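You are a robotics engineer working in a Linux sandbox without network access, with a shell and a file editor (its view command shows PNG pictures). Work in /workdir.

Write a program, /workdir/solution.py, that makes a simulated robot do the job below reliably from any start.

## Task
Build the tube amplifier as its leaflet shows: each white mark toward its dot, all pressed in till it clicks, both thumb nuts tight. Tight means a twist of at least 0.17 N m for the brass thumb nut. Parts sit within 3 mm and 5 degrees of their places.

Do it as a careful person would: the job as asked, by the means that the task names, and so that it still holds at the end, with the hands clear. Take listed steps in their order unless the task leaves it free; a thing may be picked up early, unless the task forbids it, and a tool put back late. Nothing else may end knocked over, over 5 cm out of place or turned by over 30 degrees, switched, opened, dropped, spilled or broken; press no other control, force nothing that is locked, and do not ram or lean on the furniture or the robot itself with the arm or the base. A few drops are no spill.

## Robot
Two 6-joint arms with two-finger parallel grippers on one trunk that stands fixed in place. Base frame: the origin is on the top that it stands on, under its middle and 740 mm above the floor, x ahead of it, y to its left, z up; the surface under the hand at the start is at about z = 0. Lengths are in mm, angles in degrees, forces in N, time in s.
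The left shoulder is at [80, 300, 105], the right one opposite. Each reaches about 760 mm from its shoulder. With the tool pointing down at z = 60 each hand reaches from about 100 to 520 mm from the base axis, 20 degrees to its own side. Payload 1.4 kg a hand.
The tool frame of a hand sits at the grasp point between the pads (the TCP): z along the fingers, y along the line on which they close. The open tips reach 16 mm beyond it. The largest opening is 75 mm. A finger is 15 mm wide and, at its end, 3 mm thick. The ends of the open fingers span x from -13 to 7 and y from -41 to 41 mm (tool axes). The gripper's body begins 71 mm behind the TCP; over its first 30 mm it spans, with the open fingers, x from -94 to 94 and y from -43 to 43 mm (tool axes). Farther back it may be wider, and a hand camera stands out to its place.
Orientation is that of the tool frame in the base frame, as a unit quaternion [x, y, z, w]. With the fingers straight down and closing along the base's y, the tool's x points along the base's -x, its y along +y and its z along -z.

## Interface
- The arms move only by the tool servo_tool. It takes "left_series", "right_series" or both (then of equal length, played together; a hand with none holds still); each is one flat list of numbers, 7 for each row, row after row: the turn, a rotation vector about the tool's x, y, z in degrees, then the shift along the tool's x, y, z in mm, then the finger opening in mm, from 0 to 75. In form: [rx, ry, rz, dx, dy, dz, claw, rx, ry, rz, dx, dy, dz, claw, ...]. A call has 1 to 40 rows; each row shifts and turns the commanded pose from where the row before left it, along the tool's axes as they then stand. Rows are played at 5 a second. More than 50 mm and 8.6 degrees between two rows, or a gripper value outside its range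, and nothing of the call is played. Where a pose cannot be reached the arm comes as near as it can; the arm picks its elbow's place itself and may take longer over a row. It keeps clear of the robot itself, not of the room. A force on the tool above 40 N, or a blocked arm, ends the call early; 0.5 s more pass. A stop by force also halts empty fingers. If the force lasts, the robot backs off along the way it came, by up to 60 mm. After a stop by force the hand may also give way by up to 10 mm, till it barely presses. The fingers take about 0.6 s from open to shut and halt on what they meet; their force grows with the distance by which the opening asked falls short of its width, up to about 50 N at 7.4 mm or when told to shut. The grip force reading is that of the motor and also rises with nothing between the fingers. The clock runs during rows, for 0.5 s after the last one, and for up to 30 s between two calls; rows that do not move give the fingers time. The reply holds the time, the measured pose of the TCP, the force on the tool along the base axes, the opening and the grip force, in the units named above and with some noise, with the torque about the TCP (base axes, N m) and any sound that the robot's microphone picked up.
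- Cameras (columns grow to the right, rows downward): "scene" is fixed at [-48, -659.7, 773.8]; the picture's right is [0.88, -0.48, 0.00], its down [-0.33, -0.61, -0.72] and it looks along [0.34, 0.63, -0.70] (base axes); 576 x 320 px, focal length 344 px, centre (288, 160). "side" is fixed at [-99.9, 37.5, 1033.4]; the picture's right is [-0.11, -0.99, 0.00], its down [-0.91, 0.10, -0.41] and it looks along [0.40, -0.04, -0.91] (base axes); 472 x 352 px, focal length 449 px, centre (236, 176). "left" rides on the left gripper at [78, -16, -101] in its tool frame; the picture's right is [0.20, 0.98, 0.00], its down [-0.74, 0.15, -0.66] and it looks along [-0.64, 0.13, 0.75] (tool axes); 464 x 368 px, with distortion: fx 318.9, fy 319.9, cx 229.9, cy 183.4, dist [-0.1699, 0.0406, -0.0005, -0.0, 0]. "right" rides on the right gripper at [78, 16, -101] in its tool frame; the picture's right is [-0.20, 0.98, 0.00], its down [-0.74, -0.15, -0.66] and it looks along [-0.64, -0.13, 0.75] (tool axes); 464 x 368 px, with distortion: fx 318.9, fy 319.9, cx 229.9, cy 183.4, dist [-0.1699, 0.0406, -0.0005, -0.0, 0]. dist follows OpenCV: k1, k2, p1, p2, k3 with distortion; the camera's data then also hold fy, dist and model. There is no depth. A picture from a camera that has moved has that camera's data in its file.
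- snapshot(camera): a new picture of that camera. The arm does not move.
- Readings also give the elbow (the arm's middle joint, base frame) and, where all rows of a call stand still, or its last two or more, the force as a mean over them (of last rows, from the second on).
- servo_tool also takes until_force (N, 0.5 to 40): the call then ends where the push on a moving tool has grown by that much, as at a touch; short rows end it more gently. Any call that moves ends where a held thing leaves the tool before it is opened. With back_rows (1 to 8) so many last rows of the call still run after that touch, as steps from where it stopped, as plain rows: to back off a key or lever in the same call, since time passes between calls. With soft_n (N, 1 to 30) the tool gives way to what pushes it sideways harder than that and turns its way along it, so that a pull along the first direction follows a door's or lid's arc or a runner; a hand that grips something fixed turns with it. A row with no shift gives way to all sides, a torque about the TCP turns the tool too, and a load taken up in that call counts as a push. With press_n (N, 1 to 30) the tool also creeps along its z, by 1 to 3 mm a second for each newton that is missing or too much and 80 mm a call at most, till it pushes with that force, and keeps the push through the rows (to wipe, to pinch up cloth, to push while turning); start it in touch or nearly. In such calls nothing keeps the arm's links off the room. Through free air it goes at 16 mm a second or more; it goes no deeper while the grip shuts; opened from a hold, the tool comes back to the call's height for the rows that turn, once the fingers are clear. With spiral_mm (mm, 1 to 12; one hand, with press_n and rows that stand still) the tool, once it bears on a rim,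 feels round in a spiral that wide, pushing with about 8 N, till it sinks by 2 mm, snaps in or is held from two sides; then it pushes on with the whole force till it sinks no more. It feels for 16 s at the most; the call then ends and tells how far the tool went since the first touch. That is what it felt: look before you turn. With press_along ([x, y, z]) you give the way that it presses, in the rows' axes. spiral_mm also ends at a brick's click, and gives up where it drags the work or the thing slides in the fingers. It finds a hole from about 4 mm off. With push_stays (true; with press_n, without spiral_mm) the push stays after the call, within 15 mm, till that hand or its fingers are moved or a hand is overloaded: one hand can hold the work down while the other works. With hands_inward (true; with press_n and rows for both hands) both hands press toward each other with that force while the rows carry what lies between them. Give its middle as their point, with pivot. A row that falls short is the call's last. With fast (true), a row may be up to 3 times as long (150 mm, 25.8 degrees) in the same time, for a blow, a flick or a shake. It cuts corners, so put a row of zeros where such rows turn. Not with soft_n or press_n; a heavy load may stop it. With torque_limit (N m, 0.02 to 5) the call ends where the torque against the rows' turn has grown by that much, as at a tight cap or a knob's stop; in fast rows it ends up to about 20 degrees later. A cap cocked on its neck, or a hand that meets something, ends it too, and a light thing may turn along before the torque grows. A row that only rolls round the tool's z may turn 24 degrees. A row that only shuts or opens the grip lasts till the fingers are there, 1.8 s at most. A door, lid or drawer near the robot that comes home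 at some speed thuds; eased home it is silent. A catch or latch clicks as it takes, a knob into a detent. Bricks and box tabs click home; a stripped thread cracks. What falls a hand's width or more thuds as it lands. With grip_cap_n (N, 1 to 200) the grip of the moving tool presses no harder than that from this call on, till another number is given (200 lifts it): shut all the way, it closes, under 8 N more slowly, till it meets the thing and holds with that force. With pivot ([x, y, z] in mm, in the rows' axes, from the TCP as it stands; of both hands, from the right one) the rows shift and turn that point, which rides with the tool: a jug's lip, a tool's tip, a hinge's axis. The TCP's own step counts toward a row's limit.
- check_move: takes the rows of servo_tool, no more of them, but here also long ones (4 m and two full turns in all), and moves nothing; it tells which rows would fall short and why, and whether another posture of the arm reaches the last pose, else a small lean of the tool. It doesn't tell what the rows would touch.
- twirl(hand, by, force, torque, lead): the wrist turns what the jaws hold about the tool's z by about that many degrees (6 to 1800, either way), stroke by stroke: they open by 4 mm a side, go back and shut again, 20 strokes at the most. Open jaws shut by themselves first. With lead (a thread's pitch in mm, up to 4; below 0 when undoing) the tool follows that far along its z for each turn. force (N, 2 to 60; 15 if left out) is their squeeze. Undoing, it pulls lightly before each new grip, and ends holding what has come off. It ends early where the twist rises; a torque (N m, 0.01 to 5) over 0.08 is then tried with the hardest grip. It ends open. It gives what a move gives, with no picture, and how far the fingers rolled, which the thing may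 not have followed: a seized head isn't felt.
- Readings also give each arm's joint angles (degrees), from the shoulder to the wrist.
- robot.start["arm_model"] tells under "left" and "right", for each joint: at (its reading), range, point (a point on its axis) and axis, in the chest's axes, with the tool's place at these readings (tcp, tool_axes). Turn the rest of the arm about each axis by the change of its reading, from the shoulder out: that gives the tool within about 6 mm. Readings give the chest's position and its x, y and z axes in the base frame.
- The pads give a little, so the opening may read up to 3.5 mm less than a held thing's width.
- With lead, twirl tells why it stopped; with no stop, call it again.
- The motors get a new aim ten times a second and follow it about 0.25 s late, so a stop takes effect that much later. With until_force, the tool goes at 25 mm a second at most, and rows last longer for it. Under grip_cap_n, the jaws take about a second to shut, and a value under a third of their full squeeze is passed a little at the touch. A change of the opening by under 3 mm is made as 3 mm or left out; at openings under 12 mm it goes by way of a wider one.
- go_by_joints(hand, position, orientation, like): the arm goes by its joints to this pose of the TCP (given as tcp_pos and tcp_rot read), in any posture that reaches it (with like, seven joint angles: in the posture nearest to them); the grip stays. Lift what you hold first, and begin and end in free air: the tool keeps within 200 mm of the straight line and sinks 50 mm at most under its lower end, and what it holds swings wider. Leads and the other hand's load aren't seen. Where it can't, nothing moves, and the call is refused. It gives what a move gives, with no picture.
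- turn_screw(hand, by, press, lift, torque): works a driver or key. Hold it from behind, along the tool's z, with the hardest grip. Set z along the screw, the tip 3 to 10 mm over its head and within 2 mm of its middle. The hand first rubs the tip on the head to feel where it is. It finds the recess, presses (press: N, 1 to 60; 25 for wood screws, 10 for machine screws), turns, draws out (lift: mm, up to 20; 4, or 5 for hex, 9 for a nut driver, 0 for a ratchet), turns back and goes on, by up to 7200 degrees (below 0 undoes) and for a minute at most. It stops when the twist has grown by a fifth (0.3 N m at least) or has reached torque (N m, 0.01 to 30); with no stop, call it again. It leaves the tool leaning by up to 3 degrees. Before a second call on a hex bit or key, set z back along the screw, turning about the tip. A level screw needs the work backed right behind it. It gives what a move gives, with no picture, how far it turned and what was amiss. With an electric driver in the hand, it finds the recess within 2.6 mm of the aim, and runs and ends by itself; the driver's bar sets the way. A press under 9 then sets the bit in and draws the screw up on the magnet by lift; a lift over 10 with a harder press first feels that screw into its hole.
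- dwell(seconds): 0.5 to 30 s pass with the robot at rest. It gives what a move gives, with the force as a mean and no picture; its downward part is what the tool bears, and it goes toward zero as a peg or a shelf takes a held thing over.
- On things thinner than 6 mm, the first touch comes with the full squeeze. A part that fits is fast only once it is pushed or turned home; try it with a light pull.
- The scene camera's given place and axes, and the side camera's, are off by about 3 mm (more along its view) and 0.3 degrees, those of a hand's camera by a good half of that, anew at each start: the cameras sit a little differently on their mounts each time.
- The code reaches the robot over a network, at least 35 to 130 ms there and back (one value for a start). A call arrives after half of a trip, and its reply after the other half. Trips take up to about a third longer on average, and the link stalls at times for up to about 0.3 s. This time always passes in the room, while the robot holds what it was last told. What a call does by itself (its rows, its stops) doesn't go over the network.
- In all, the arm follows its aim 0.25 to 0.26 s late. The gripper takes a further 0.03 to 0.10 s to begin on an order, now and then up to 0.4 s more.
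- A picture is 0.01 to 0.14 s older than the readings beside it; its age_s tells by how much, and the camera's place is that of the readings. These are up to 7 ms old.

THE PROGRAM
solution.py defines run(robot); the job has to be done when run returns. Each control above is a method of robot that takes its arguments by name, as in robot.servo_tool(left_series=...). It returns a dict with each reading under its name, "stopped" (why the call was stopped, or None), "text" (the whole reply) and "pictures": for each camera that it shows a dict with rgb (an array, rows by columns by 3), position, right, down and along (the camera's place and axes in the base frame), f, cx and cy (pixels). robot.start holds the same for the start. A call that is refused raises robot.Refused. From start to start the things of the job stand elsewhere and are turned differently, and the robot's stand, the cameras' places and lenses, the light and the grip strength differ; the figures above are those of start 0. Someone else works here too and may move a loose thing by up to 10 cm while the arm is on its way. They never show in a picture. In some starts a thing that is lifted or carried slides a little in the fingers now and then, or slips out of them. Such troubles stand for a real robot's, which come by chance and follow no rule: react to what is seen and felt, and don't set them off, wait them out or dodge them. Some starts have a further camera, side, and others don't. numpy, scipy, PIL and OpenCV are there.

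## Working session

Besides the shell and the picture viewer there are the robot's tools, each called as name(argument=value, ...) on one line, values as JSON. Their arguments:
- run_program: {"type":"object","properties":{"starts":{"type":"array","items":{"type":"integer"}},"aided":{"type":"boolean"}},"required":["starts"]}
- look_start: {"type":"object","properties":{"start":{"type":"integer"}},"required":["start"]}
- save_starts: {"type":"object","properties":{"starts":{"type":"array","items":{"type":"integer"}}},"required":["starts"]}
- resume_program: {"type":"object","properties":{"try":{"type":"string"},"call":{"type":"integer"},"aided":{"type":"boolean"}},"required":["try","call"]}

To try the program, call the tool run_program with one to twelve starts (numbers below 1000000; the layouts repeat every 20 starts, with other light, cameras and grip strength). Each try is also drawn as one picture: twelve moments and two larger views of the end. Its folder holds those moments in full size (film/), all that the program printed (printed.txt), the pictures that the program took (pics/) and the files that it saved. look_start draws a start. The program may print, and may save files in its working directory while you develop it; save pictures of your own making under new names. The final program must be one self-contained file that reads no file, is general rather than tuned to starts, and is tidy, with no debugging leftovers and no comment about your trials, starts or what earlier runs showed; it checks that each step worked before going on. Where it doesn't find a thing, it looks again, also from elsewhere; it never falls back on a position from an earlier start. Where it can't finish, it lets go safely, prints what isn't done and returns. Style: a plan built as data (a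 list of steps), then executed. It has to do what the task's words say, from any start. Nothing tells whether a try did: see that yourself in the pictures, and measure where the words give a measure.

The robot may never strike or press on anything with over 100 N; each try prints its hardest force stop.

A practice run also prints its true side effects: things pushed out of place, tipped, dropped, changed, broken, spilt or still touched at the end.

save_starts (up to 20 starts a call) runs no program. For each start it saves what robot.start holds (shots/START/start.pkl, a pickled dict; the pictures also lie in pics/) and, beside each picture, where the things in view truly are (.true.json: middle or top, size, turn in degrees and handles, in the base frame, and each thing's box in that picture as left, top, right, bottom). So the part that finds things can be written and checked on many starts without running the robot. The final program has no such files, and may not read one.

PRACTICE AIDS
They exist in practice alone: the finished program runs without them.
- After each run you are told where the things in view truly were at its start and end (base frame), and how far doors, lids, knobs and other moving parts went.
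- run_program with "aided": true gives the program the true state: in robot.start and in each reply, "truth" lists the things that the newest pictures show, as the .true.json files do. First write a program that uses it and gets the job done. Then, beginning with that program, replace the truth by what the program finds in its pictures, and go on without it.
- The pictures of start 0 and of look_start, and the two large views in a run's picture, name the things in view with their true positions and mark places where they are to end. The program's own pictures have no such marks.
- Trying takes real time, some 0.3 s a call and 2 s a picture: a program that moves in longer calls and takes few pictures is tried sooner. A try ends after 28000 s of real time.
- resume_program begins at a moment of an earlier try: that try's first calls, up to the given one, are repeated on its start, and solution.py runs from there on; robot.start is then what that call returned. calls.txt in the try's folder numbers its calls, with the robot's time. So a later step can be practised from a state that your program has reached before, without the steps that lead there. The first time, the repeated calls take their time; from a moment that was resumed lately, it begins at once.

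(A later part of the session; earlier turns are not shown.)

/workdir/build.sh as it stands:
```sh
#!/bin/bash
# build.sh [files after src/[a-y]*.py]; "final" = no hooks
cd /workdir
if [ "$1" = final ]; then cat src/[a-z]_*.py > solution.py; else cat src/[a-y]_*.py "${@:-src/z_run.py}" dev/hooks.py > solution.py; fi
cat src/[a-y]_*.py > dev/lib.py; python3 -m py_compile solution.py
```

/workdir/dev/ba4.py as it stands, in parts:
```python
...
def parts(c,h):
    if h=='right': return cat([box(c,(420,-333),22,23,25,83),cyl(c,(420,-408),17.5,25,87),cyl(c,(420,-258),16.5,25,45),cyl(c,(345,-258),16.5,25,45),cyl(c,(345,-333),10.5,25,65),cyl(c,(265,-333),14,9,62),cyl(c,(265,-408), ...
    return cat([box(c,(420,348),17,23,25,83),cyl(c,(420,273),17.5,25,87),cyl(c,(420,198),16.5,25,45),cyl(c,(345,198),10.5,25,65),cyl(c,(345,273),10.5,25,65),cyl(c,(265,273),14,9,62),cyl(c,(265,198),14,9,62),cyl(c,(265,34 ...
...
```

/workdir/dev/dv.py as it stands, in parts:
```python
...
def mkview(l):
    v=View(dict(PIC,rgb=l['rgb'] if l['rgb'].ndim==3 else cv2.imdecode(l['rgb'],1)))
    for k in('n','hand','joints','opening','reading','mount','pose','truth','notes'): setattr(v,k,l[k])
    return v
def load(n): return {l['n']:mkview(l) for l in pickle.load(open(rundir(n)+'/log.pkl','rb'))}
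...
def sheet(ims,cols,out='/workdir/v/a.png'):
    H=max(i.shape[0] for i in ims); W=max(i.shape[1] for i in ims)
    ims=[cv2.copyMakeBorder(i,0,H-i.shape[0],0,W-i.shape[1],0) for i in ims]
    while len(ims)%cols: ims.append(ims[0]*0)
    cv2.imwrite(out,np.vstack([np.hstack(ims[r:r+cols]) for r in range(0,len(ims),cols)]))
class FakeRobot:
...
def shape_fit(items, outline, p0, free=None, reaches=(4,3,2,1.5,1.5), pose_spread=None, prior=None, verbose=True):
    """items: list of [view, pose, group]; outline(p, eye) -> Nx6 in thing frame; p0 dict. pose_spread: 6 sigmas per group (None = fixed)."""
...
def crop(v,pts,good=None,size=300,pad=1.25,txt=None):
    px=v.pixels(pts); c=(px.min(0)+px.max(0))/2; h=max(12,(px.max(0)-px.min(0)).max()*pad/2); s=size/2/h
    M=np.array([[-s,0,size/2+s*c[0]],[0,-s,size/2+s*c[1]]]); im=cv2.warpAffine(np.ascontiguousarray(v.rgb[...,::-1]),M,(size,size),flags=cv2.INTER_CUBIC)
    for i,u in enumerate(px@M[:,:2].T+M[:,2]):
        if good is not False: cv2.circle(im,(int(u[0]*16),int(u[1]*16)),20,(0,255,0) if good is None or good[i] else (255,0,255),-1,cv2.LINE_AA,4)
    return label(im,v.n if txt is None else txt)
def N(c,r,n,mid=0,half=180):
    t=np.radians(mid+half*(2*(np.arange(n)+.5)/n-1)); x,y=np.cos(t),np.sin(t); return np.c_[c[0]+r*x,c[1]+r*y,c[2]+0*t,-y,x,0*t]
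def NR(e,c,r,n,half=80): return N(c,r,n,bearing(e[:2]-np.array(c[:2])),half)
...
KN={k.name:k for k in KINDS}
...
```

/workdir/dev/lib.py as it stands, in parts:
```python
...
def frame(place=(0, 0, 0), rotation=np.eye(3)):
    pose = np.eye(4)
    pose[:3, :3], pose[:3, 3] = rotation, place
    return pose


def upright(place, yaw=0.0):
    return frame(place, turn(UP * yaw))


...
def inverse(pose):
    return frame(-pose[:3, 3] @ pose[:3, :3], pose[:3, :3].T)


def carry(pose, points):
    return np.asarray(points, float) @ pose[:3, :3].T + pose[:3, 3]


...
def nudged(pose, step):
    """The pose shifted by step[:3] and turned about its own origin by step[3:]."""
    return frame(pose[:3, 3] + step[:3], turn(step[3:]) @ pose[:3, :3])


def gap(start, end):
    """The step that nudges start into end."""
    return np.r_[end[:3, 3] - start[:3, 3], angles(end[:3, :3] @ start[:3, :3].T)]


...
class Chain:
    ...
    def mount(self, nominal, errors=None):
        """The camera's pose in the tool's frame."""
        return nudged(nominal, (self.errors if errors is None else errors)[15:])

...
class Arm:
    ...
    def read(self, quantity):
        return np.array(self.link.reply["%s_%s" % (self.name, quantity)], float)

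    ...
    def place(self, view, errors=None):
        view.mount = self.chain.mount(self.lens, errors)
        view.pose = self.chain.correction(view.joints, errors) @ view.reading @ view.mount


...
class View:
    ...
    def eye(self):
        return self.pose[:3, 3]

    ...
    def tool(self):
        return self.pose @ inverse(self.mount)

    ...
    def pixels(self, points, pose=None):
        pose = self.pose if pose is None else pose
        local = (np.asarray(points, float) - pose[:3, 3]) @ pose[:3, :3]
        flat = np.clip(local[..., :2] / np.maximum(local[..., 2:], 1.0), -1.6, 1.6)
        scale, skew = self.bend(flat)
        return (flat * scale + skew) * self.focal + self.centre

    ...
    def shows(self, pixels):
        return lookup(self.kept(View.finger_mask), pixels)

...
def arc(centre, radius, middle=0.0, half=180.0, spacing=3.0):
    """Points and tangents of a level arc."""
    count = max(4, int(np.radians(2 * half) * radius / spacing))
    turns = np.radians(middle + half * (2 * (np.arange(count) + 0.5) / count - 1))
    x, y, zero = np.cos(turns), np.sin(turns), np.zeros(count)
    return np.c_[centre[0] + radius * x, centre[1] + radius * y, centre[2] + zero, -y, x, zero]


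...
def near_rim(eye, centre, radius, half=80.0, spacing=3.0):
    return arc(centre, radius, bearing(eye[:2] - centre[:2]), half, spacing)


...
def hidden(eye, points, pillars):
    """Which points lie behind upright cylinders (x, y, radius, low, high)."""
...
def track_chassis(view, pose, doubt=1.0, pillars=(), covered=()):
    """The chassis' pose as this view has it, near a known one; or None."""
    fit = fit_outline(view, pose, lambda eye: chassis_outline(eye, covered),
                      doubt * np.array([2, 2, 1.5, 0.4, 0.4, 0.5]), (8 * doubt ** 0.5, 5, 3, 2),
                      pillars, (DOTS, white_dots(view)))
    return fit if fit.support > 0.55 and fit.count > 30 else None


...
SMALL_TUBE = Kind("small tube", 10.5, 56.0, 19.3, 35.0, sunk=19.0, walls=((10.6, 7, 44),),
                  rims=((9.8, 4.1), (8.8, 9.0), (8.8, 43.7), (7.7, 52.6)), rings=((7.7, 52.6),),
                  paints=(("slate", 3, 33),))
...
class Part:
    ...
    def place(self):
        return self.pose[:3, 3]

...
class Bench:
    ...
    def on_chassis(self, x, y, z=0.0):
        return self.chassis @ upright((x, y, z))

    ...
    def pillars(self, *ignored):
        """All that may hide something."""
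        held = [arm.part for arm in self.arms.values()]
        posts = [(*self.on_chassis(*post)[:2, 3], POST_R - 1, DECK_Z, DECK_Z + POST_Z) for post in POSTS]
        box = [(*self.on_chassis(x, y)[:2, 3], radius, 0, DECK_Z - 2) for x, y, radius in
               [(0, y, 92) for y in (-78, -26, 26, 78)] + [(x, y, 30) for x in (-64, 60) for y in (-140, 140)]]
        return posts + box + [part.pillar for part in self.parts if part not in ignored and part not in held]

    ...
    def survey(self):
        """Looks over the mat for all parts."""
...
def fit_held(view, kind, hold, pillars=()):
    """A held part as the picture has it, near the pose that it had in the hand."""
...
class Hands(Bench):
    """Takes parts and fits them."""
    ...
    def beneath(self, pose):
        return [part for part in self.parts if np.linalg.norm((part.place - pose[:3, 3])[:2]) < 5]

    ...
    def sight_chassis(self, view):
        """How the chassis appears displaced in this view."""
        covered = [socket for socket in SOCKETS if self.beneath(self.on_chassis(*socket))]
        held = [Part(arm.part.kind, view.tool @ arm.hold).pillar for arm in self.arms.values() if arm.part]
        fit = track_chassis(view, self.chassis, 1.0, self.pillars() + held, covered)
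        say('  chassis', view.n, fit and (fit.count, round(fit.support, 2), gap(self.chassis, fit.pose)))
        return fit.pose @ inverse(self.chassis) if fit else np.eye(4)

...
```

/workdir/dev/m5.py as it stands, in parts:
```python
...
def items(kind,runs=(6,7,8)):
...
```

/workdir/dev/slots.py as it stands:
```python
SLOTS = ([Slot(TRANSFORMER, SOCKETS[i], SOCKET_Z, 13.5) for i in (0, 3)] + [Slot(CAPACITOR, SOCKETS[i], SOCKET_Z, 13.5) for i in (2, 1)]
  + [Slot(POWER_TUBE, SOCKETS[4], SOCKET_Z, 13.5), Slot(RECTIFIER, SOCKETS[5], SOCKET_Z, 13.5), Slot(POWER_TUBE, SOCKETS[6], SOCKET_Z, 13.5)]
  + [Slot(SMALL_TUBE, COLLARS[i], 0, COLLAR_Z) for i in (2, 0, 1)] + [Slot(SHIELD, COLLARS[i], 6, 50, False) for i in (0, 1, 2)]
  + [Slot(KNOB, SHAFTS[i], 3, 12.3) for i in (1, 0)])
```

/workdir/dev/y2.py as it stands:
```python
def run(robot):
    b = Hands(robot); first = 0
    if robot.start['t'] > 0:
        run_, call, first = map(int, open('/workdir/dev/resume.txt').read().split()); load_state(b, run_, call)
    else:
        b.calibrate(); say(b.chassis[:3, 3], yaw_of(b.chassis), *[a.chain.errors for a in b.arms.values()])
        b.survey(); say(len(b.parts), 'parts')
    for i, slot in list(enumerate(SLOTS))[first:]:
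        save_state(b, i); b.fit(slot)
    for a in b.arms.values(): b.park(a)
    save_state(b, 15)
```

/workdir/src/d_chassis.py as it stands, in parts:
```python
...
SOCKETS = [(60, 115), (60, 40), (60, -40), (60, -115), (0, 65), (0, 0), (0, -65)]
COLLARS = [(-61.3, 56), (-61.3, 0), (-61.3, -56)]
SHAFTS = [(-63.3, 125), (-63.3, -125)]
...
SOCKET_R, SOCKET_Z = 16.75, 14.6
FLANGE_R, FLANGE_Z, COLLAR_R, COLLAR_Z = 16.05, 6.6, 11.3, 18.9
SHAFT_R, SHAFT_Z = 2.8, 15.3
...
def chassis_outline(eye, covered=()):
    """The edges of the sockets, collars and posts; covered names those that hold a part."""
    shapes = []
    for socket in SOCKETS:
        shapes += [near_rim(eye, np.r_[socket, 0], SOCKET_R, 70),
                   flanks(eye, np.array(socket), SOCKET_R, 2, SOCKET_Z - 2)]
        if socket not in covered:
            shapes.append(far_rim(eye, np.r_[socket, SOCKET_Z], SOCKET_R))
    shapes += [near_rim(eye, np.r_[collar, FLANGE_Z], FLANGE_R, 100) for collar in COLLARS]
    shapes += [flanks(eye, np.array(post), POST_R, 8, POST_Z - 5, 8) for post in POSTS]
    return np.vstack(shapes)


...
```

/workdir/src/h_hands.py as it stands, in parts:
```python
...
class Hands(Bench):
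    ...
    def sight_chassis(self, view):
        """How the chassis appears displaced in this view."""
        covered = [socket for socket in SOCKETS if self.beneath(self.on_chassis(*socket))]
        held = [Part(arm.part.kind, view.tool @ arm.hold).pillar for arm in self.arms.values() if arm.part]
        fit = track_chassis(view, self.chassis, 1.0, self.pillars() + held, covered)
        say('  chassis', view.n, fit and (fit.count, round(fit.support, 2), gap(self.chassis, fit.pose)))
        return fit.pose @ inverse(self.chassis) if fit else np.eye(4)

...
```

View /workdir/v/a.png

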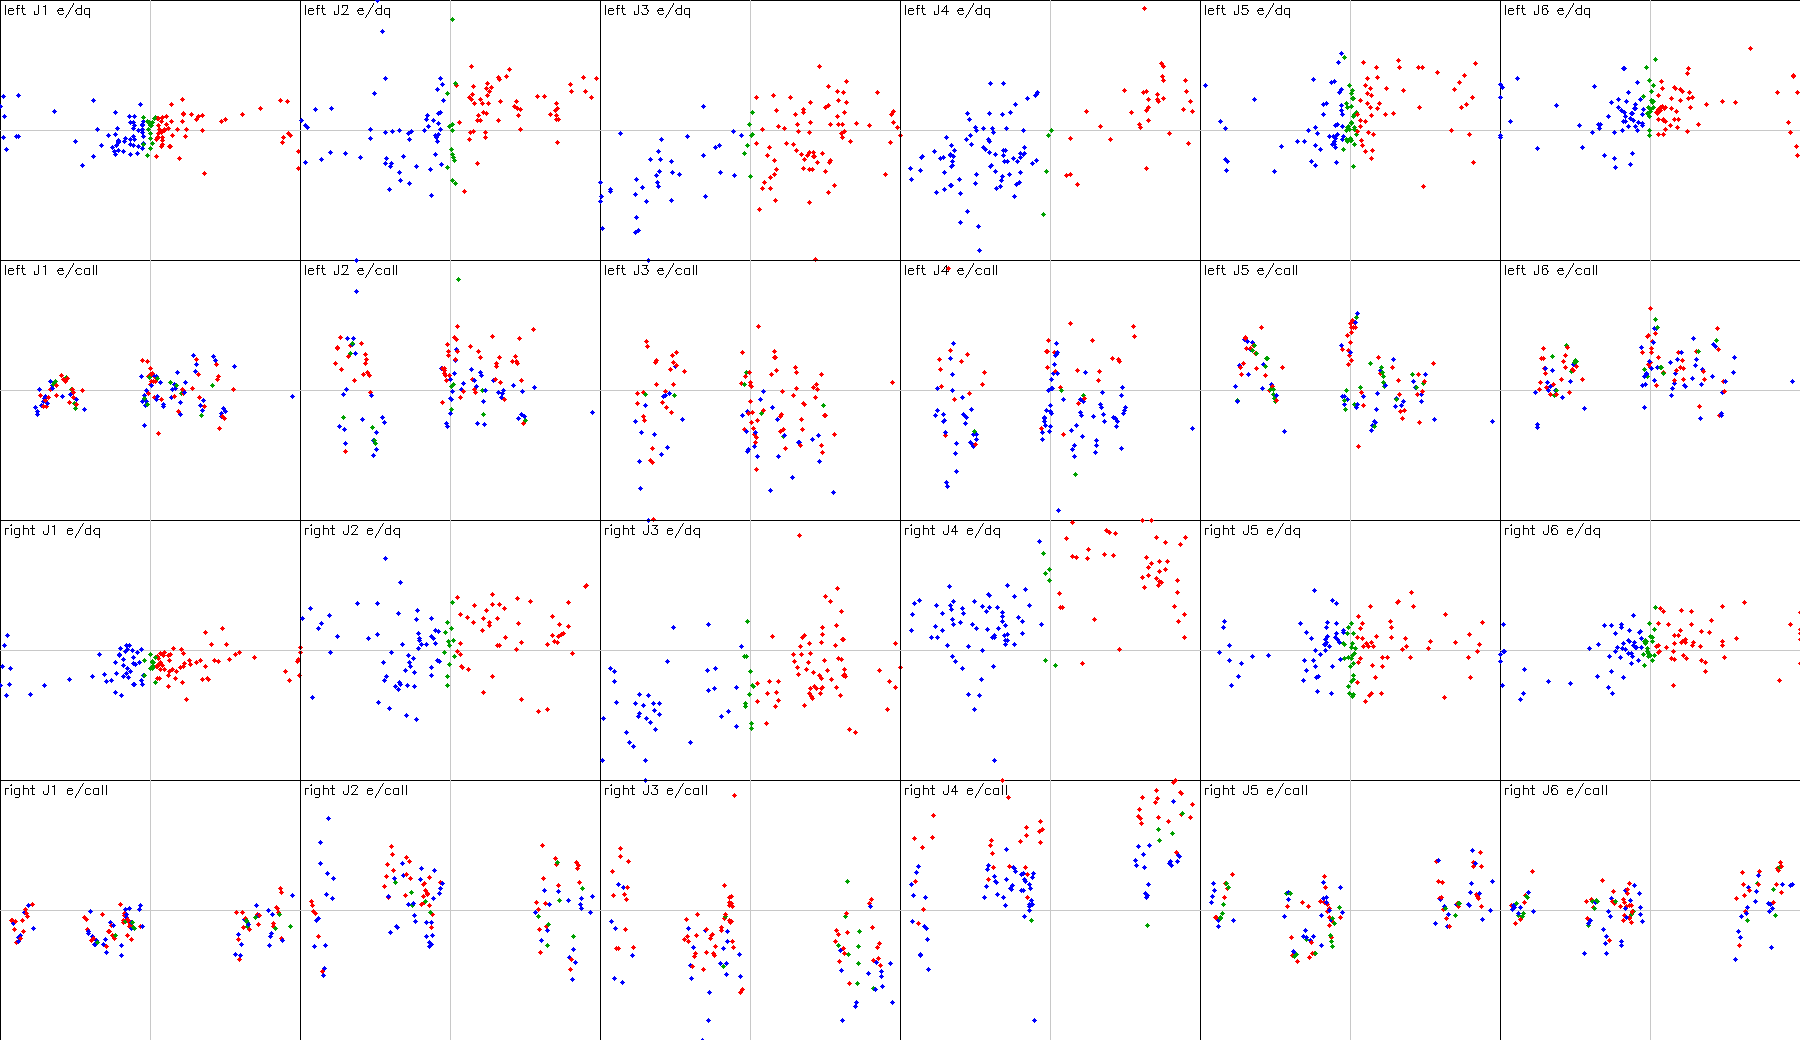

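```bash
cat >> /workdir/dev/dv.py <<'E'
def bench_at(v,st=2,_c={}):
    if st not in _c: _c[st]=Hands(FakeRobot(st))
    B=_c[st]; B.chassis=v.notes['chassis']; B.parts=[Part(KN[k],p,fitted=f) for k,p,f in v.notes['parts'] if k in KN]
    for a in B.arms.values(): a.part=a.hold=None
    return B
def rel(v,slots):
    """held part and chassis from one picture -> offset of the part from its nearest slot"""
    B=bench_at(v); k=KN[v.notes['held']]; a=B.arms[v.hand]; a.part=Part(k,np.eye(4)); a.hold=v.notes['hold']
    f=fit_held(v,k,a.hold); S=B.sight_chassis(v); C=S@B.chassis
    s=min((s for s in slots if s.kind is k),key=lambda s:np.linalg.norm(carry(C,[*s.place,0])[:2]-f.place[:2]))
    return s,gap(upright([*s.place,s.seat]),inverse(C)@f.pose),gap(upright([*s.place,s.seat]),inverse(C)@v.tool@a.hold),f.merit,gap(B.chassis,C)
E
/workdir/p <<'E'
exec(open('slots.py').read())
for run in (20,21,22):
  V=load(run)
  for n,v in V.items():
    if v.notes['held'] and v.notes['where'][:3] in('fit','ins') and not (run==21 and n>286) and not (run==20 and n>120):
        s,g,g2,m,c=rel(v,SLOTS)
        if v.notes['where'][:3]=='fit' or run==22 and s.kind is SMALL_TUBE: print(run,n,v.hand[0],v.notes['where'][:3],s,'%.2f'%m,g2.round(1),'refit',g.round(1)[:3],'ch',c.round(1)[:3])
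E
```

```text
20 75 l fit left transformer 0.98 [-0.2 -0.1  2.1 -0.4 -0.4  0. ] refit [ 0.  -0.   1.9] ch [ 0.1 -0.6  0.5]
20 80 l fit left transformer 0.94 [ 0.4 -0.6  0.8 -0.3 -0.5  0.2] refit [ 0.3 -0.4  0.3] ch [ 0.1  0.1 -0. ]
20 105 r fit right transformer 0.94 [-0.1  0.2  2.9 -0.2  0.1  0.2] refit [0.3 0.3 1.7] ch [-0.7  1.3 -0.4]
20 111 r fit right transformer 0.77 [-0.6  0.1  1.6 -0.1  0.   0.1] refit [0.3 0.6 0.1] ch [ 0.   0.5 -0.2]
21 144 r fit right capacitor 0.99 [ 0.3 -0.2  8.1  1.1 -1.   0.2] refit [ 0.2 -0.1  8.1] ch [-0.6  1.3 -1.2]
21 148 r fit right capacitor 0.92 [ 0.6 -0.1  1.4  0.7 -0.7  0.2] refit [ 0.4 -0.1  1.4] ch [-0.4  1.  -0.9]
21 188 l fit left capacitor 0.97 [ 0.4  0.1  7.7 -1.  -1.1  0.1] refit [0.4 0.2 7.8] ch [-0.2 -0.6 -1.1]
21 192 l fit left capacitor 0.97 [ 0.8 -0.   1.1 -0.4 -0.6 -0.2] refit [ 0.5 -0.1  1.4] ch [ 0.7  0.  -1. ]
21 219 l fit left power tube 0.89 [ 1.  -0.1  0.3 -0.2 -0.2  0. ] refit [0.7 0.1 0.2] ch [ 0.1 -0.2  0.2]
21 225 l fit left power tube 0.95 [ 0.9 -0.2 -1.4 -0.3 -0.3  0.1] refit [ 1.  -0.2 -1.1] ch [ 0.4 -0.1  0.7]
21 250 r fit middle rectifier tube 0.87 [ 0.7  0.1  1.1 -0.5  0.5  0. ] refit [ 0.3 -0.1  0.4] ch [0.3 0.  0.4]
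21 255 r fit middle rectifier tube 0.85 [-0.1  0.  -0.3 -0.   0.8  0.1] refit [ 0.9 -0.2 -1. ] ch [ 0.  -0.   0.3]
21 278 r fit right power tube 0.90 [ 0.7  0.1  0.1 -0.1  0.3  0.3] refit [ 0.5 -0.  -0. ] ch [-0.5  0.3 -0.2]
21 283 r fit right power tube 0.95 [-0.2 -0.1 -1.3  0.1  0.6 -0.3] refit [ 1.1 -0.5 -1.4] ch [-0.7  0.6  0.2]
22 297 r ins right small tube 0.87 [ 0.4 -0.6 41.2  0.1  0.1 -5.8] refit [ 0.5 -0.8 41.3] ch [-0.7  0.7  0. ]
22 301 r ins right small tube 0.87 [ 0.6 -0.6 24.5 -0.3  0.  -6. ] refit [ 0.2 -0.4 24.7] ch [-1.1  1.2  0.2]
22 304 r ins right small tube 0.87 [ 0.1 -0.4 22.1 -0.2  0.3 -6. ] refit [-0.1 -0.4 22.3] ch [-0.8  0.8  0.1]
22 308 r fit right small tube 0.53 [ 2.2 -0.8  3.5  0.3 -0.8 -5.9] refit [ 2.4 -0.9  3.6] ch [-0.8  0.8 -0.2]
22 312 r fit right small tube 0.32 [ 2.5 -0.9  0.3 -0.  -0.5 -5.7] refit [ 2.  -0.7  0.5] ch [-1.2  1.1  0. ]
22 327 l ins left small tube 0.89 [ -0.7   1.3  40.5  -0.4   0.2 -17.3] refit [-0.8  1.5 40.5] ch [-0.1 -0.5  0. ]
22 331 l ins left small tube 0.75 [ -0.1   0.2  25.5   0.2   0.2 -17. ] refit [-0.3  0.  25.9] ch [-0.7 -0.3 -0.6]
22 333 l ins left small tube 0.84 [ -0.5   0.1  20.3   0.2   0.1 -17. ] refit [-0.7  0.1 20.6] ch [ 0.1 -0.2  0. ]
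22 336 l ins left small tube 0.66 [  0.3  -0.6  12.5  -0.7  -0.9 -17.1] refit [ 0.5 -0.2 12.4] ch [ 0.1 -0.5 -0.4]
22 338 l ins left small tube 0.84 [ -1.1   0.7  24.6  -0.1  -0.3 -17.2] refit [-1.3  0.7 24.9] ch [ 0.1 -0.5  0.1]
22 339 l ins left small tube 0.89 [ -1.1   0.7  24.6  -0.2  -0.3 -17.2] refit [-1.5  0.7 25.1] ch [ 0.  -0.5  0.1]
22 342 l ins left small tube 0.89 [ -0.3  -0.6  21.8   0.1   0.  -17.2] refit [-0.5 -0.6 22.1] ch [ 0.3 -0.3  0.1]
22 345 l ins left small tube 0.75 [  0.5  -1.3  12.5  -0.2  -0.3 -17.3] refit [ 0.5 -1.2 12.6] ch [ 0.5 -0.1 -0.5]
22 347 l ins left small tube 0.80 [ -0.5  -0.   23.8   0.2   0.1 -17.4] refit [-0.6 -0.1 24. ] ch [0.7 0.5 0.1]
22 349 l ins left small tube 0.84 [ -0.4   0.1  24.    0.2   0.2 -17.3] refit [-0.5  0.  24.3] ch [ 0.4 -0.   0.5]
22 352 l ins left small tube 0.84 [  1.7  -1.   22.5  -0.1  -0.3 -17.2] refit [ 1.4 -1.1 22.8] ch [1.1 0.7 0.2]
22 355 l fit left small tube 0.36 [  1.9   0.6   1.9  -0.2  -0.4 -17.3] refit [1.9 0.4 2.1] ch [ 0.8  0.2 -0. ]
22 359 l fit left small tube 0.47 [  1.9   0.6   0.7  -0.1  -0.4 -17.3] refit [-1.3 -1.3  1.3] ch [0.6 0.  0. ]
22 375 l ins middle small tube 0.72 [-5.9  1.7 39.3  0.4  0.7 -5.8] refit [-5.8  1.8 39.3] ch [1.  0.3 0.4]
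22 379 l ins middle small tube 0.80 [ 0.9  0.8 25.5  0.2  0.1 -4.9] refit [ 1.   0.9 25.5] ch [0.7 0.2 0.5]
22 385 l ins middle small tube 0.80 [ 1.6 -0.1 23.1 -0.3 -0.3 -4.7] refit [ 1.7 -0.2 23. ] ch [ 0.3 -0.2  0.2]
22 389 l fit middle small tube 0.31 [ 2.   0.   1.8 -0.3 -0.4 -4.7] refit [ 1.6 -0.2  2.2] ch [-0.2 -0.7  0.4]
22 393 l fit middle small tube 0.28 [ 2.1  0.4  0.7 -0.2 -0.7 -4.8] refit [ 2.2 -0.6  1. ] ch [ 0.6 -0.2  0.7]
22 420 l fit left shield 0.94 [  0.7   0.8  -0.7  -0.2   0.4 -22.9] refit [ 0.8  0.9 -0.7] ch [0.6 0.1 0.4]
22 424 l fit left shield 0.94 [  0.7   0.7  -0.6  -0.3  -0.  -23.1] refit [ 0.9  0.8 -0.6] ch [0.6 0.4 0.2]
22 452 l fit middle shield 0.96 [ 0.6  0.5 -0.3 -0.3  0.2 30.4] refit [ 1.   0.5 -0.4] ch [0.8 0.2 0.4]
22 456 l fit middle shield 0.96 [ 0.6  0.6 -0.5 -0.6  0.1 30.4] refit [ 1.   0.6 -0.6] ch [0.9 0.2 0.8]
22 505 r fit right shield 0.93 [  0.6  -0.6  -0.8  -0.2   0.4 -12. ] refit [ 0.9 -0.6 -0.9] ch [-0.5  0.4  0. ]
22 509 r fit right shield 0.88 [  1.   -0.6  -0.9   0.2  -0.1 -11.8] refit [ 1.2 -0.7 -0.9] ch [-0.8  1.  -0.1]
22 537 r fit right knob 0.69 [-0.1 -0.2  7.1 -0.1  0.3  0. ] refit [-1.1  0.1  7.7] ch [ 0.   0.1 -0.5]
22 544 r fit right knob 0.46 [-9.3  0.2 -4.5  0.1  2.6  0.6] refit [-8.4  0.  -3.5] ch [ 1.2 -0.4  0.2]
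```

```bash
/workdir/p <<'E'
I=[]
for st in (1,2,3,5,9):
    B,V=survey(st)
    for n,v in V.items():
        if n>32: continue
        f=track_chassis(v,B.chassis,1.0)
        if f and f.count>120 and np.linalg.norm(v.eye-carry(f.pose,[-60,0,0]))<300: I.append([v,f.pose,(st,n)])
print(len(I))
pickle.dump([(it[2],it[1]) for it in I],open('/tmp/cv.pkl','wb'))
def f(p,e):
    S=[]
    for c in ((p['x'],p['y']),(p['x0'],p['y0']),(p['x'],-p['y'])):
        S+=[NR(e,(*c,p['fz']),p['fr'],14,100),NR(e,(*c,0),p['fr'],8,60),FR(e,(*c,p['cz']),p['cr'],12,85),FL(e,c,p['cr'],p['fz']+5,p['cz']-1,3),NR(e,(*c,p['cz']),p['ci'],10,70)]
    return np.vstack(S)
p=dict(x=-61.3,y=56,x0=-61.3,y0=0,fz=6.6,fr=16.05,cz=18.9,cr=11.3,ci=10.8)
for rep in range(2): p,d,P,G=shape_fit(I,f,p,reaches=(3,2,1.5))
o=np.argsort([np.linalg.norm(it[0].eye-carry(it[1],[-60,0,0])) for it in I])[:4]
ims=[]
for k in o:
    for j in range(3): n=len(P[k])//3; ims.append(crop(I[k][0],P[k][j*n:j*n+n],G[k][j*n:j*n+n],300,1.5))
sheet(ims,6)
E
```

```text
50
{'x': (-61.54, 0.01), 'y': (55.94, 0.01), 'x0': (-61.52, 0.01), 'y0': (0.01, 0.01), 'fz': (6.76, 0.02), 'fr': (15.99, 0.01), 'cz': (18.92, 0.04), 'cr': (11.38, 0.02), 'ci': (11.33, 0.02)} rms 0.38 good 0.58
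{'x': (-61.53, 0.01), 'y': (55.94, 0.01), 'x0': (-61.52, 0.01), 'y0': (0.02, 0.01), 'fz': (6.76, 0.02), 'fr': (15.99, 0.01), 'cz': (18.8, 0.04), 'cr': (11.4, 0.02), 'ci': (11.26, 0.03)} rms 0.38 good 0.58
```

View /workdir/v/a.png

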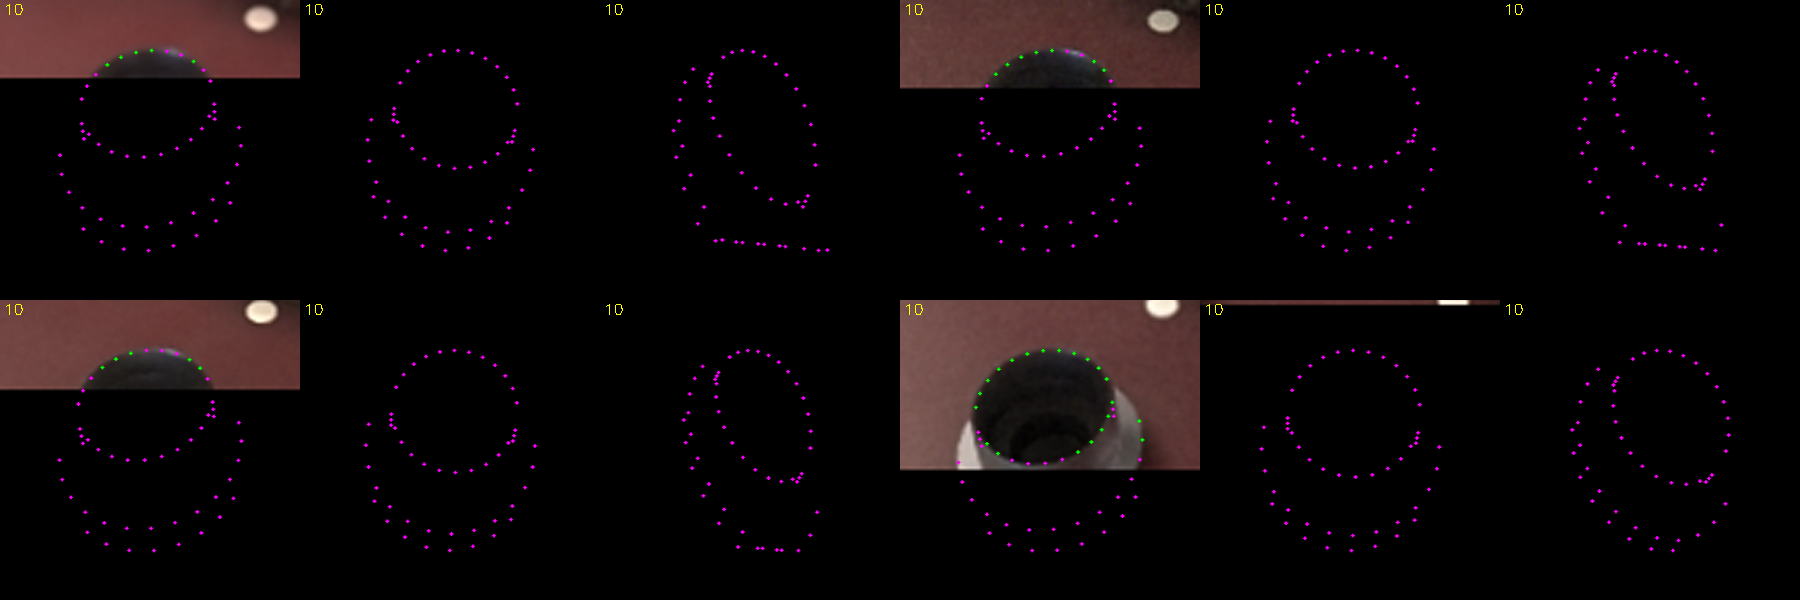

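```bash
/workdir/p <<'E'
sub('src/d_chassis.py','COLLARS = [(-61.3, 56), (-61.3, 0), (-61.3, -56)]','COLLARS = [(-61.5, 56), (-61.5, 0), (-61.5, -56)]')
sub('src/d_chassis.py','FLANGE_R, FLANGE_Z, COLLAR_R, COLLAR_Z = 16.05, 6.6, 11.3, 18.9','FLANGE_R, FLANGE_Z, COLLAR_R, COLLAR_Z = 16.0, 6.75, 11.35, 18.85')
sub('src/d_chassis.py','''    shapes += [near_rim(eye, np.r_[collar, FLANGE_Z], FLANGE_R, 100) for collar in COLLARS]
''','''    for collar in COLLARS:
        shapes.append(near_rim(eye, np.r_[collar, FLANGE_Z], FLANGE_R, 100))
        if collar not in covered:
            shapes.append(arc(np.r_[collar, COLLAR_Z], COLLAR_R))
''')
sub('src/h_hands.py','for socket in SOCKETS if self.beneath','for socket in SOCKETS + COLLARS if self.beneath')
E
cd /workdir; ./build.sh dev/slots.py dev/y2.py; /workdir/p <<'E'
exec(open('slots.py').read())
V=load(22)
def seated_hold(ns,hover,seat):
    H=[]
    for n in ns:
        v=V[n]; B=bench_at(v); k=KN[v.notes['held']]; a=B.arms[v.hand]; a.part=Part(k,np.eye(4)); a.hold=v.notes['hold']
        s=min((s for s in SLOTS if s.kind is k),key=lambda s:np.linalg.norm(carry(B.chassis,[*s.place,0])[:2]-(v.tool@a.hold)[:2,3]))
        B.parts.append(Part(k,B.on_chassis(*s.place)))
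        C=B.sight_chassis(v)@B.chassis
        p=inverse(C)@v.tool@a.hold; print(n,gap(upright([*s.place,seat]),p).round(1))
        z=seat if n==ns[-1] else None
        H.append((v,C,p,s))
    dz=seat-H[-1][2][2,3]
    hs=[inverse(v.tool)@C@frame([*s.place,p[2,3]+dz],p[:3,:3]) for v,C,p,s in H]
    h=nudged(hs[0],gap(hs[0],hs[1])/2); print('  change',gap(V[ns[0]].notes['hold'],h).round(2))
    out=[]
    for n in hover:
        v=V[n]; w=mkview(dict(n=n,hand=v.hand,joints=v.joints,opening=v.opening,reading=v.reading,mount=v.mount,pose=v.mount.copy(),truth=None,notes=v.notes,rgb=v.rgb)); out.append([w,h,ns[0]])
    return out
I=seated_hold((308,312),(295,297,301,304),0)+seated_hold((355,359),(325,327,331,333,338,352),0)+seated_hold((389,393),(373,375,379,385),0)
def f(p,e): return np.vstack([NR(e,(0,0,p['z1']),p['rm1'],14,75),NR(e,(0,0,p['z2']),p['rm'],14,75),N((0,0,p['zg']),p['rg'],24),NR(e,(0,0,p['z0']),p['r0'],10,75),FL(e,(0,0),p['rl'],8,28,6)])
p=dict(z1=9,rm1=8.8,rm=8.76,z2=43.75,zg=52.5,rg=7.7,z0=4,r0=9.7,rl=10.5)
for r in range(2): p,d,P,G=shape_fit(I,f,p,reaches=(4,3,2,2),pose_spread=np.array([.02,.5,.02,.1,.03,.02])); print(d)
ims=[crop(it[0],P[k],G[k],300,1.3) for k,it in enumerate(I)][::2][:6]
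I=seated_hold((420,424),(405,407,411,414),6.75)+seated_hold((452,456),(436,438,442,446),6.75)+seated_hold((505,509),(471,473,477,483,492),6.75)
def f(p,e): return np.vstack([NR(e,(0,0,p['z0']),p['r0'],14,75),N((0,0,p['zt']),p['rt'],24),N((0,0,p['zt']),p['rh'],16),FL(e,(0,0),p['rl'],4,48,10)])
p=dict(z0=0,r0=13.8,zt=54.1,rt=12.2,rh=6.7,rl=13.8)
for r in range(2): p,d,P,G=shape_fit(I,f,p,reaches=(4,3,2,2),pose_spread=np.array([.02,.5,.02,.1,.03,.02])); print(d)
ims+=[crop(it[0],P[k],G[k],300,1.3) for k,it in enumerate(I)][::2][:6]
sheet(ims,6)
E
```

```text
308 [ 2.3 -0.8  3.6  0.3 -0.7 -5.9]
312 [ 2.7 -0.8  0.4 -0.  -0.4 -5.7]
  change [ 2.5   0.37 -0.64 -0.    0.    0.  ]
355 [  2.    0.5   2.   -0.2  -0.4 -17.3]
359 [  2.1   0.6   0.8  -0.1  -0.4 -17.3]
  change [ 2.25 -0.21 -0.03  0.   -0.    0.  ]
389 [ 2.1  0.   1.9 -0.3 -0.4 -4.7]
393 [ 2.2  0.4  0.8 -0.2 -0.7 -4.8]
  change [ 2.3  -0.19 -0.09 -0.    0.   -0.  ]
{'z1': (6.44, 2.09), 'rm1': (5.07, 0.12), 'rm': (7.67, 0.17), 'z2': (44.68, 1.54), 'zg': (52.91, 1.42), 'rg': (7.58, 0.13), 'z0': (6.63, 2.08), 'r0': (9.49, 0.15), 'rl': (10.64, 0.15)} rms 0.38 good 0.52
{308: array([ 0.05,  0.02, -0.06, -0.1 , -0.  ,  0.  ]), 355: array([-0.14, -0.04, -0.01,  0.05, -0.  , -0.  ]), 389: array([-0.16, -0.27, -0.01, -0.18,  0.01,  0.  ])}
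{'z1': (11.74, 1.8), 'rm1': (8.55, 0.1), 'rm': (7.63, 0.15), 'z2': (44.82, 2.13), 'zg': (54.29, 2.23), 'rg': (7.24, 0.08), 'z0': (6.87, 1.75), 'r0': (9.53, 0.11), 'rl': (10.63, 0.11)} rms 0.32 good 0.73
{308: array([ 0.02, -0.06,  0.28,  0.13,  0.01, -0.  ]), 355: array([ 0.01, -0.01,  0.05, -0.09,  0.  ,  0.  ]), 389: array([ 0.08, -0.29, -0.2 , -0.03,  0.  ,  0.  ])}
420 [  0.8   0.8  -1.4  -0.2   0.4 -22.9]
424 [  0.8   0.7  -1.3  -0.4  -0.  -23.1]
  change [ 0.36 -0.43 -1.62 -0.    0.    0.  ]
452 [ 0.8  0.5 -1.  -0.3  0.2 30.4]
456 [ 0.7  0.6 -1.2 -0.6  0.1 30.4]
  change [ 0.23 -0.55 -1.4   0.    0.    0.  ]
505 [  0.7  -0.5  -1.5  -0.2   0.4 -11.9]
509 [  1.1  -0.6  -1.6   0.2  -0.1 -11.8]
  change [ 0.31  0.43 -1.83  0.    0.   -0.  ]
{'z0': (0.29, 0.07), 'r0': (14.09, 0.04), 'zt': (53.19, 0.02), 'rt': (12.06, 0.02), 'rh': (6.73, 0.02), 'rl': (13.74, 0.02)} rms 0.24 good 0.69
{420: array([ 0.01,  0.26,  0.  , -0.02, -0.01,  0.  ]), 452: array([-0.01,  0.49, -0.02, -0.1 ,  0.01,  0.  ]), 505: array([ 0.33, -0.32,  0.02,  0.09, -0.01, -0.  ])}
{'z0': (0.29, 0.07), 'r0': (14.09, 0.04), 'zt': (53.19, 0.02), 'rt': (12.07, 0.02), 'rh': (6.73, 0.01), 'rl': (13.74, 0.02)} rms 0.25 good 0.69
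{420: array([ 0.01,  0.27, -0.  , -0.03, -0.01,  0.  ]), 452: array([-0.01,  0.49, -0.02, -0.1 ,  0.01,  0.  ]), 505: array([ 0.33, -0.3 ,  0.02,  0.07, -0.01, -0.  ])}
```

View /workdir/v/a.png

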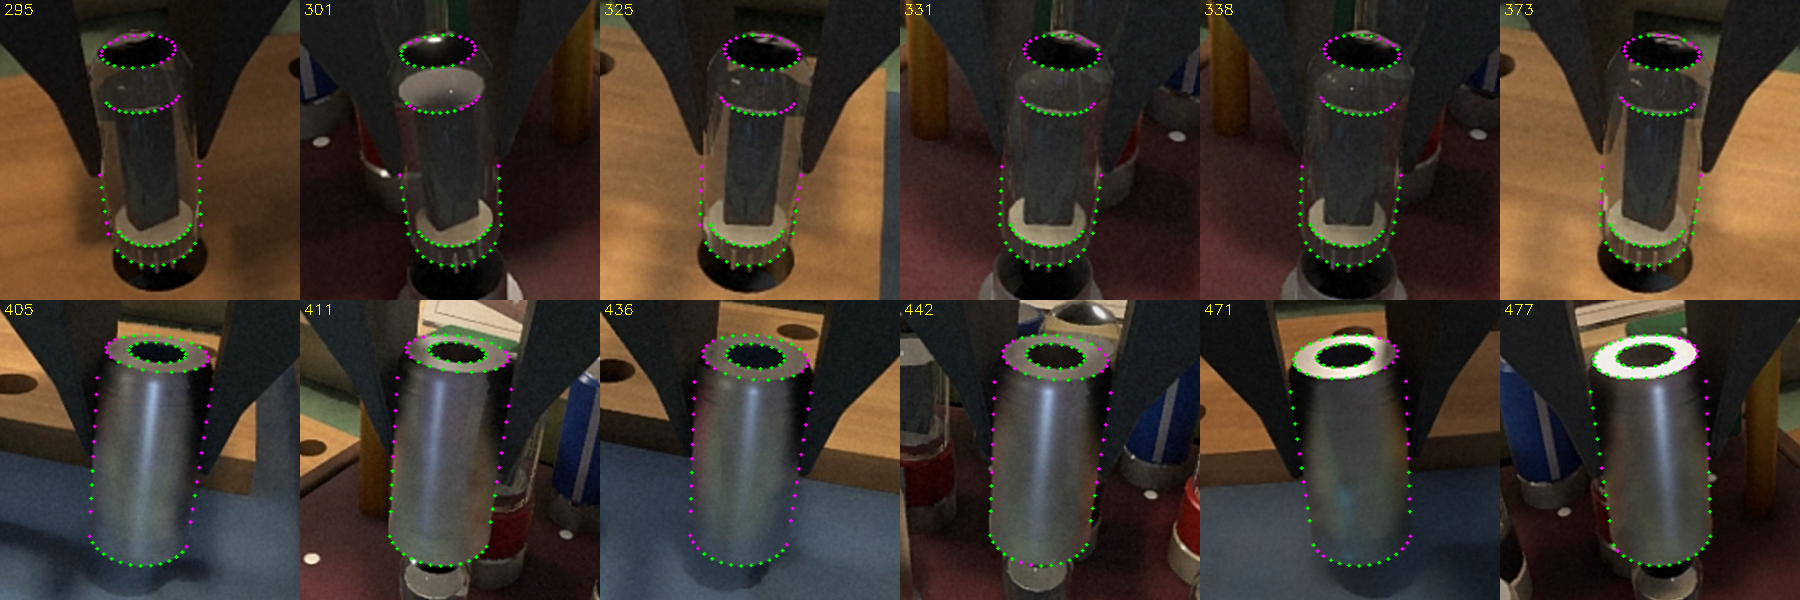

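```bash
cat >> /workdir/dev/dv.py <<'E'
def inhand(v):
    return mkview(dict(n=v.n,hand=v.hand,joints=v.joints,opening=v.opening,reading=v.reading,mount=v.mount,pose=v.mount.copy(),truth=None,notes=v.notes,rgb=v.rgb))
def seen_chassis(v):
    B=bench_at(v)
    if v.notes['held'] in KN: a=B.arms[v.hand]; a.part=Part(KN[v.notes['held']],np.eye(4)); a.hold=v.notes['hold']
    return B,B.sight_chassis(v)@B.chassis
E
/workdir/p <<'E'
V=load(22)
# seated small tubes seen from any later view
I=[]
for n,v in V.items():
    if not 315<=n<=490: continue
    B,C=seen_chassis(v)
    if np.allclose(C,B.chassis): continue
    for c in COLLARS:
        P=C@upright([*c,0]); ps=B.beneath(P)
        if len(ps)==1 and ps[0].kind is SMALL_TUBE and v.shows(v.pixels(carry(P,[[0,0,50]])))[0] and np.linalg.norm(v.eye-P[:3,3])<260:
            held=[Part(KN[v.notes['held']],v.tool@v.notes['hold']).pillar] if v.notes['held'] else []
            if not hidden(v.eye,carry(P,[[0,0,50]]),B.pillars(ps[0])+held)[0]: I.append([v,P,c])
print([(i[0].n,i[2][1]) for i in I])
def f(p,e): return np.vstack([NR(e,(0,0,p['z2']),p['rm'],14,110),N((0,0,p['zg']),p['rg'],24)])
p=dict(rm=8.7,z2=44,zg=53,rg=7.6)
for r in range(2): p,d,P,G=shape_fit(I,f,p,reaches=(4,3,2,2),pose_spread=np.array([.05,.05,.01,.05,.05,.02])); print(d)
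sheet([crop(it[0],P[k],G[k],240,2) for k,it in enumerate(I)][::max(1,len(I)//14)][:14],7)
E
```

```text
[(315, -56), (362, 56), (375, 56), (375, -56), (379, 56), (379, -56), (385, 56), (385, -56), (389, 56), (389, -56), (393, 56), (393, -56), (396, 56), (396, 0), (396, -56), (407, 56), (411, 0), (414, 0), (420, 0), (424, 0), (427, 0), (438, 0), (438, -56), (442, -56), (446, -56), (452, -56), (456, -56), (459, -56), (473, -56), (477, -56)]
{'rm': (8.78, 0.01), 'z2': (45.92, 3.45), 'zg': (53.92, 3.45), 'rg': (7.13, 0.02)} rms 0.42 good 0.76
{(-61.5, -56): array([-0.42,  0.26, -0.02,  0.05, -0.01,  0.  ]), (-61.5, 0): array([-0.05,  0.01,  0.06,  0.02, -0.49,  0.  ]), (-61.5, 56): array([-0.08,  0.02, -0.33, -0.03, -0.01, -0.  ])}
{'rm': (8.81, 0.01), 'z2': (45.67, 0.04), 'zg': (53.83, 0.04), 'rg': (7.33, 0.02)} rms 0.42 good 0.75
{(-61.5, -56): array([-0.11,  0.13,  0.  ,  0.02, -0.02,  0.  ]), (-61.5, 0): array([-0.09,  0.01,  0.  ,  0.01, -0.05,  0.  ]), (-61.5, 56): array([-0.12,  0.01, -0.  , -0.03, -0.01,  0.  ])}
```

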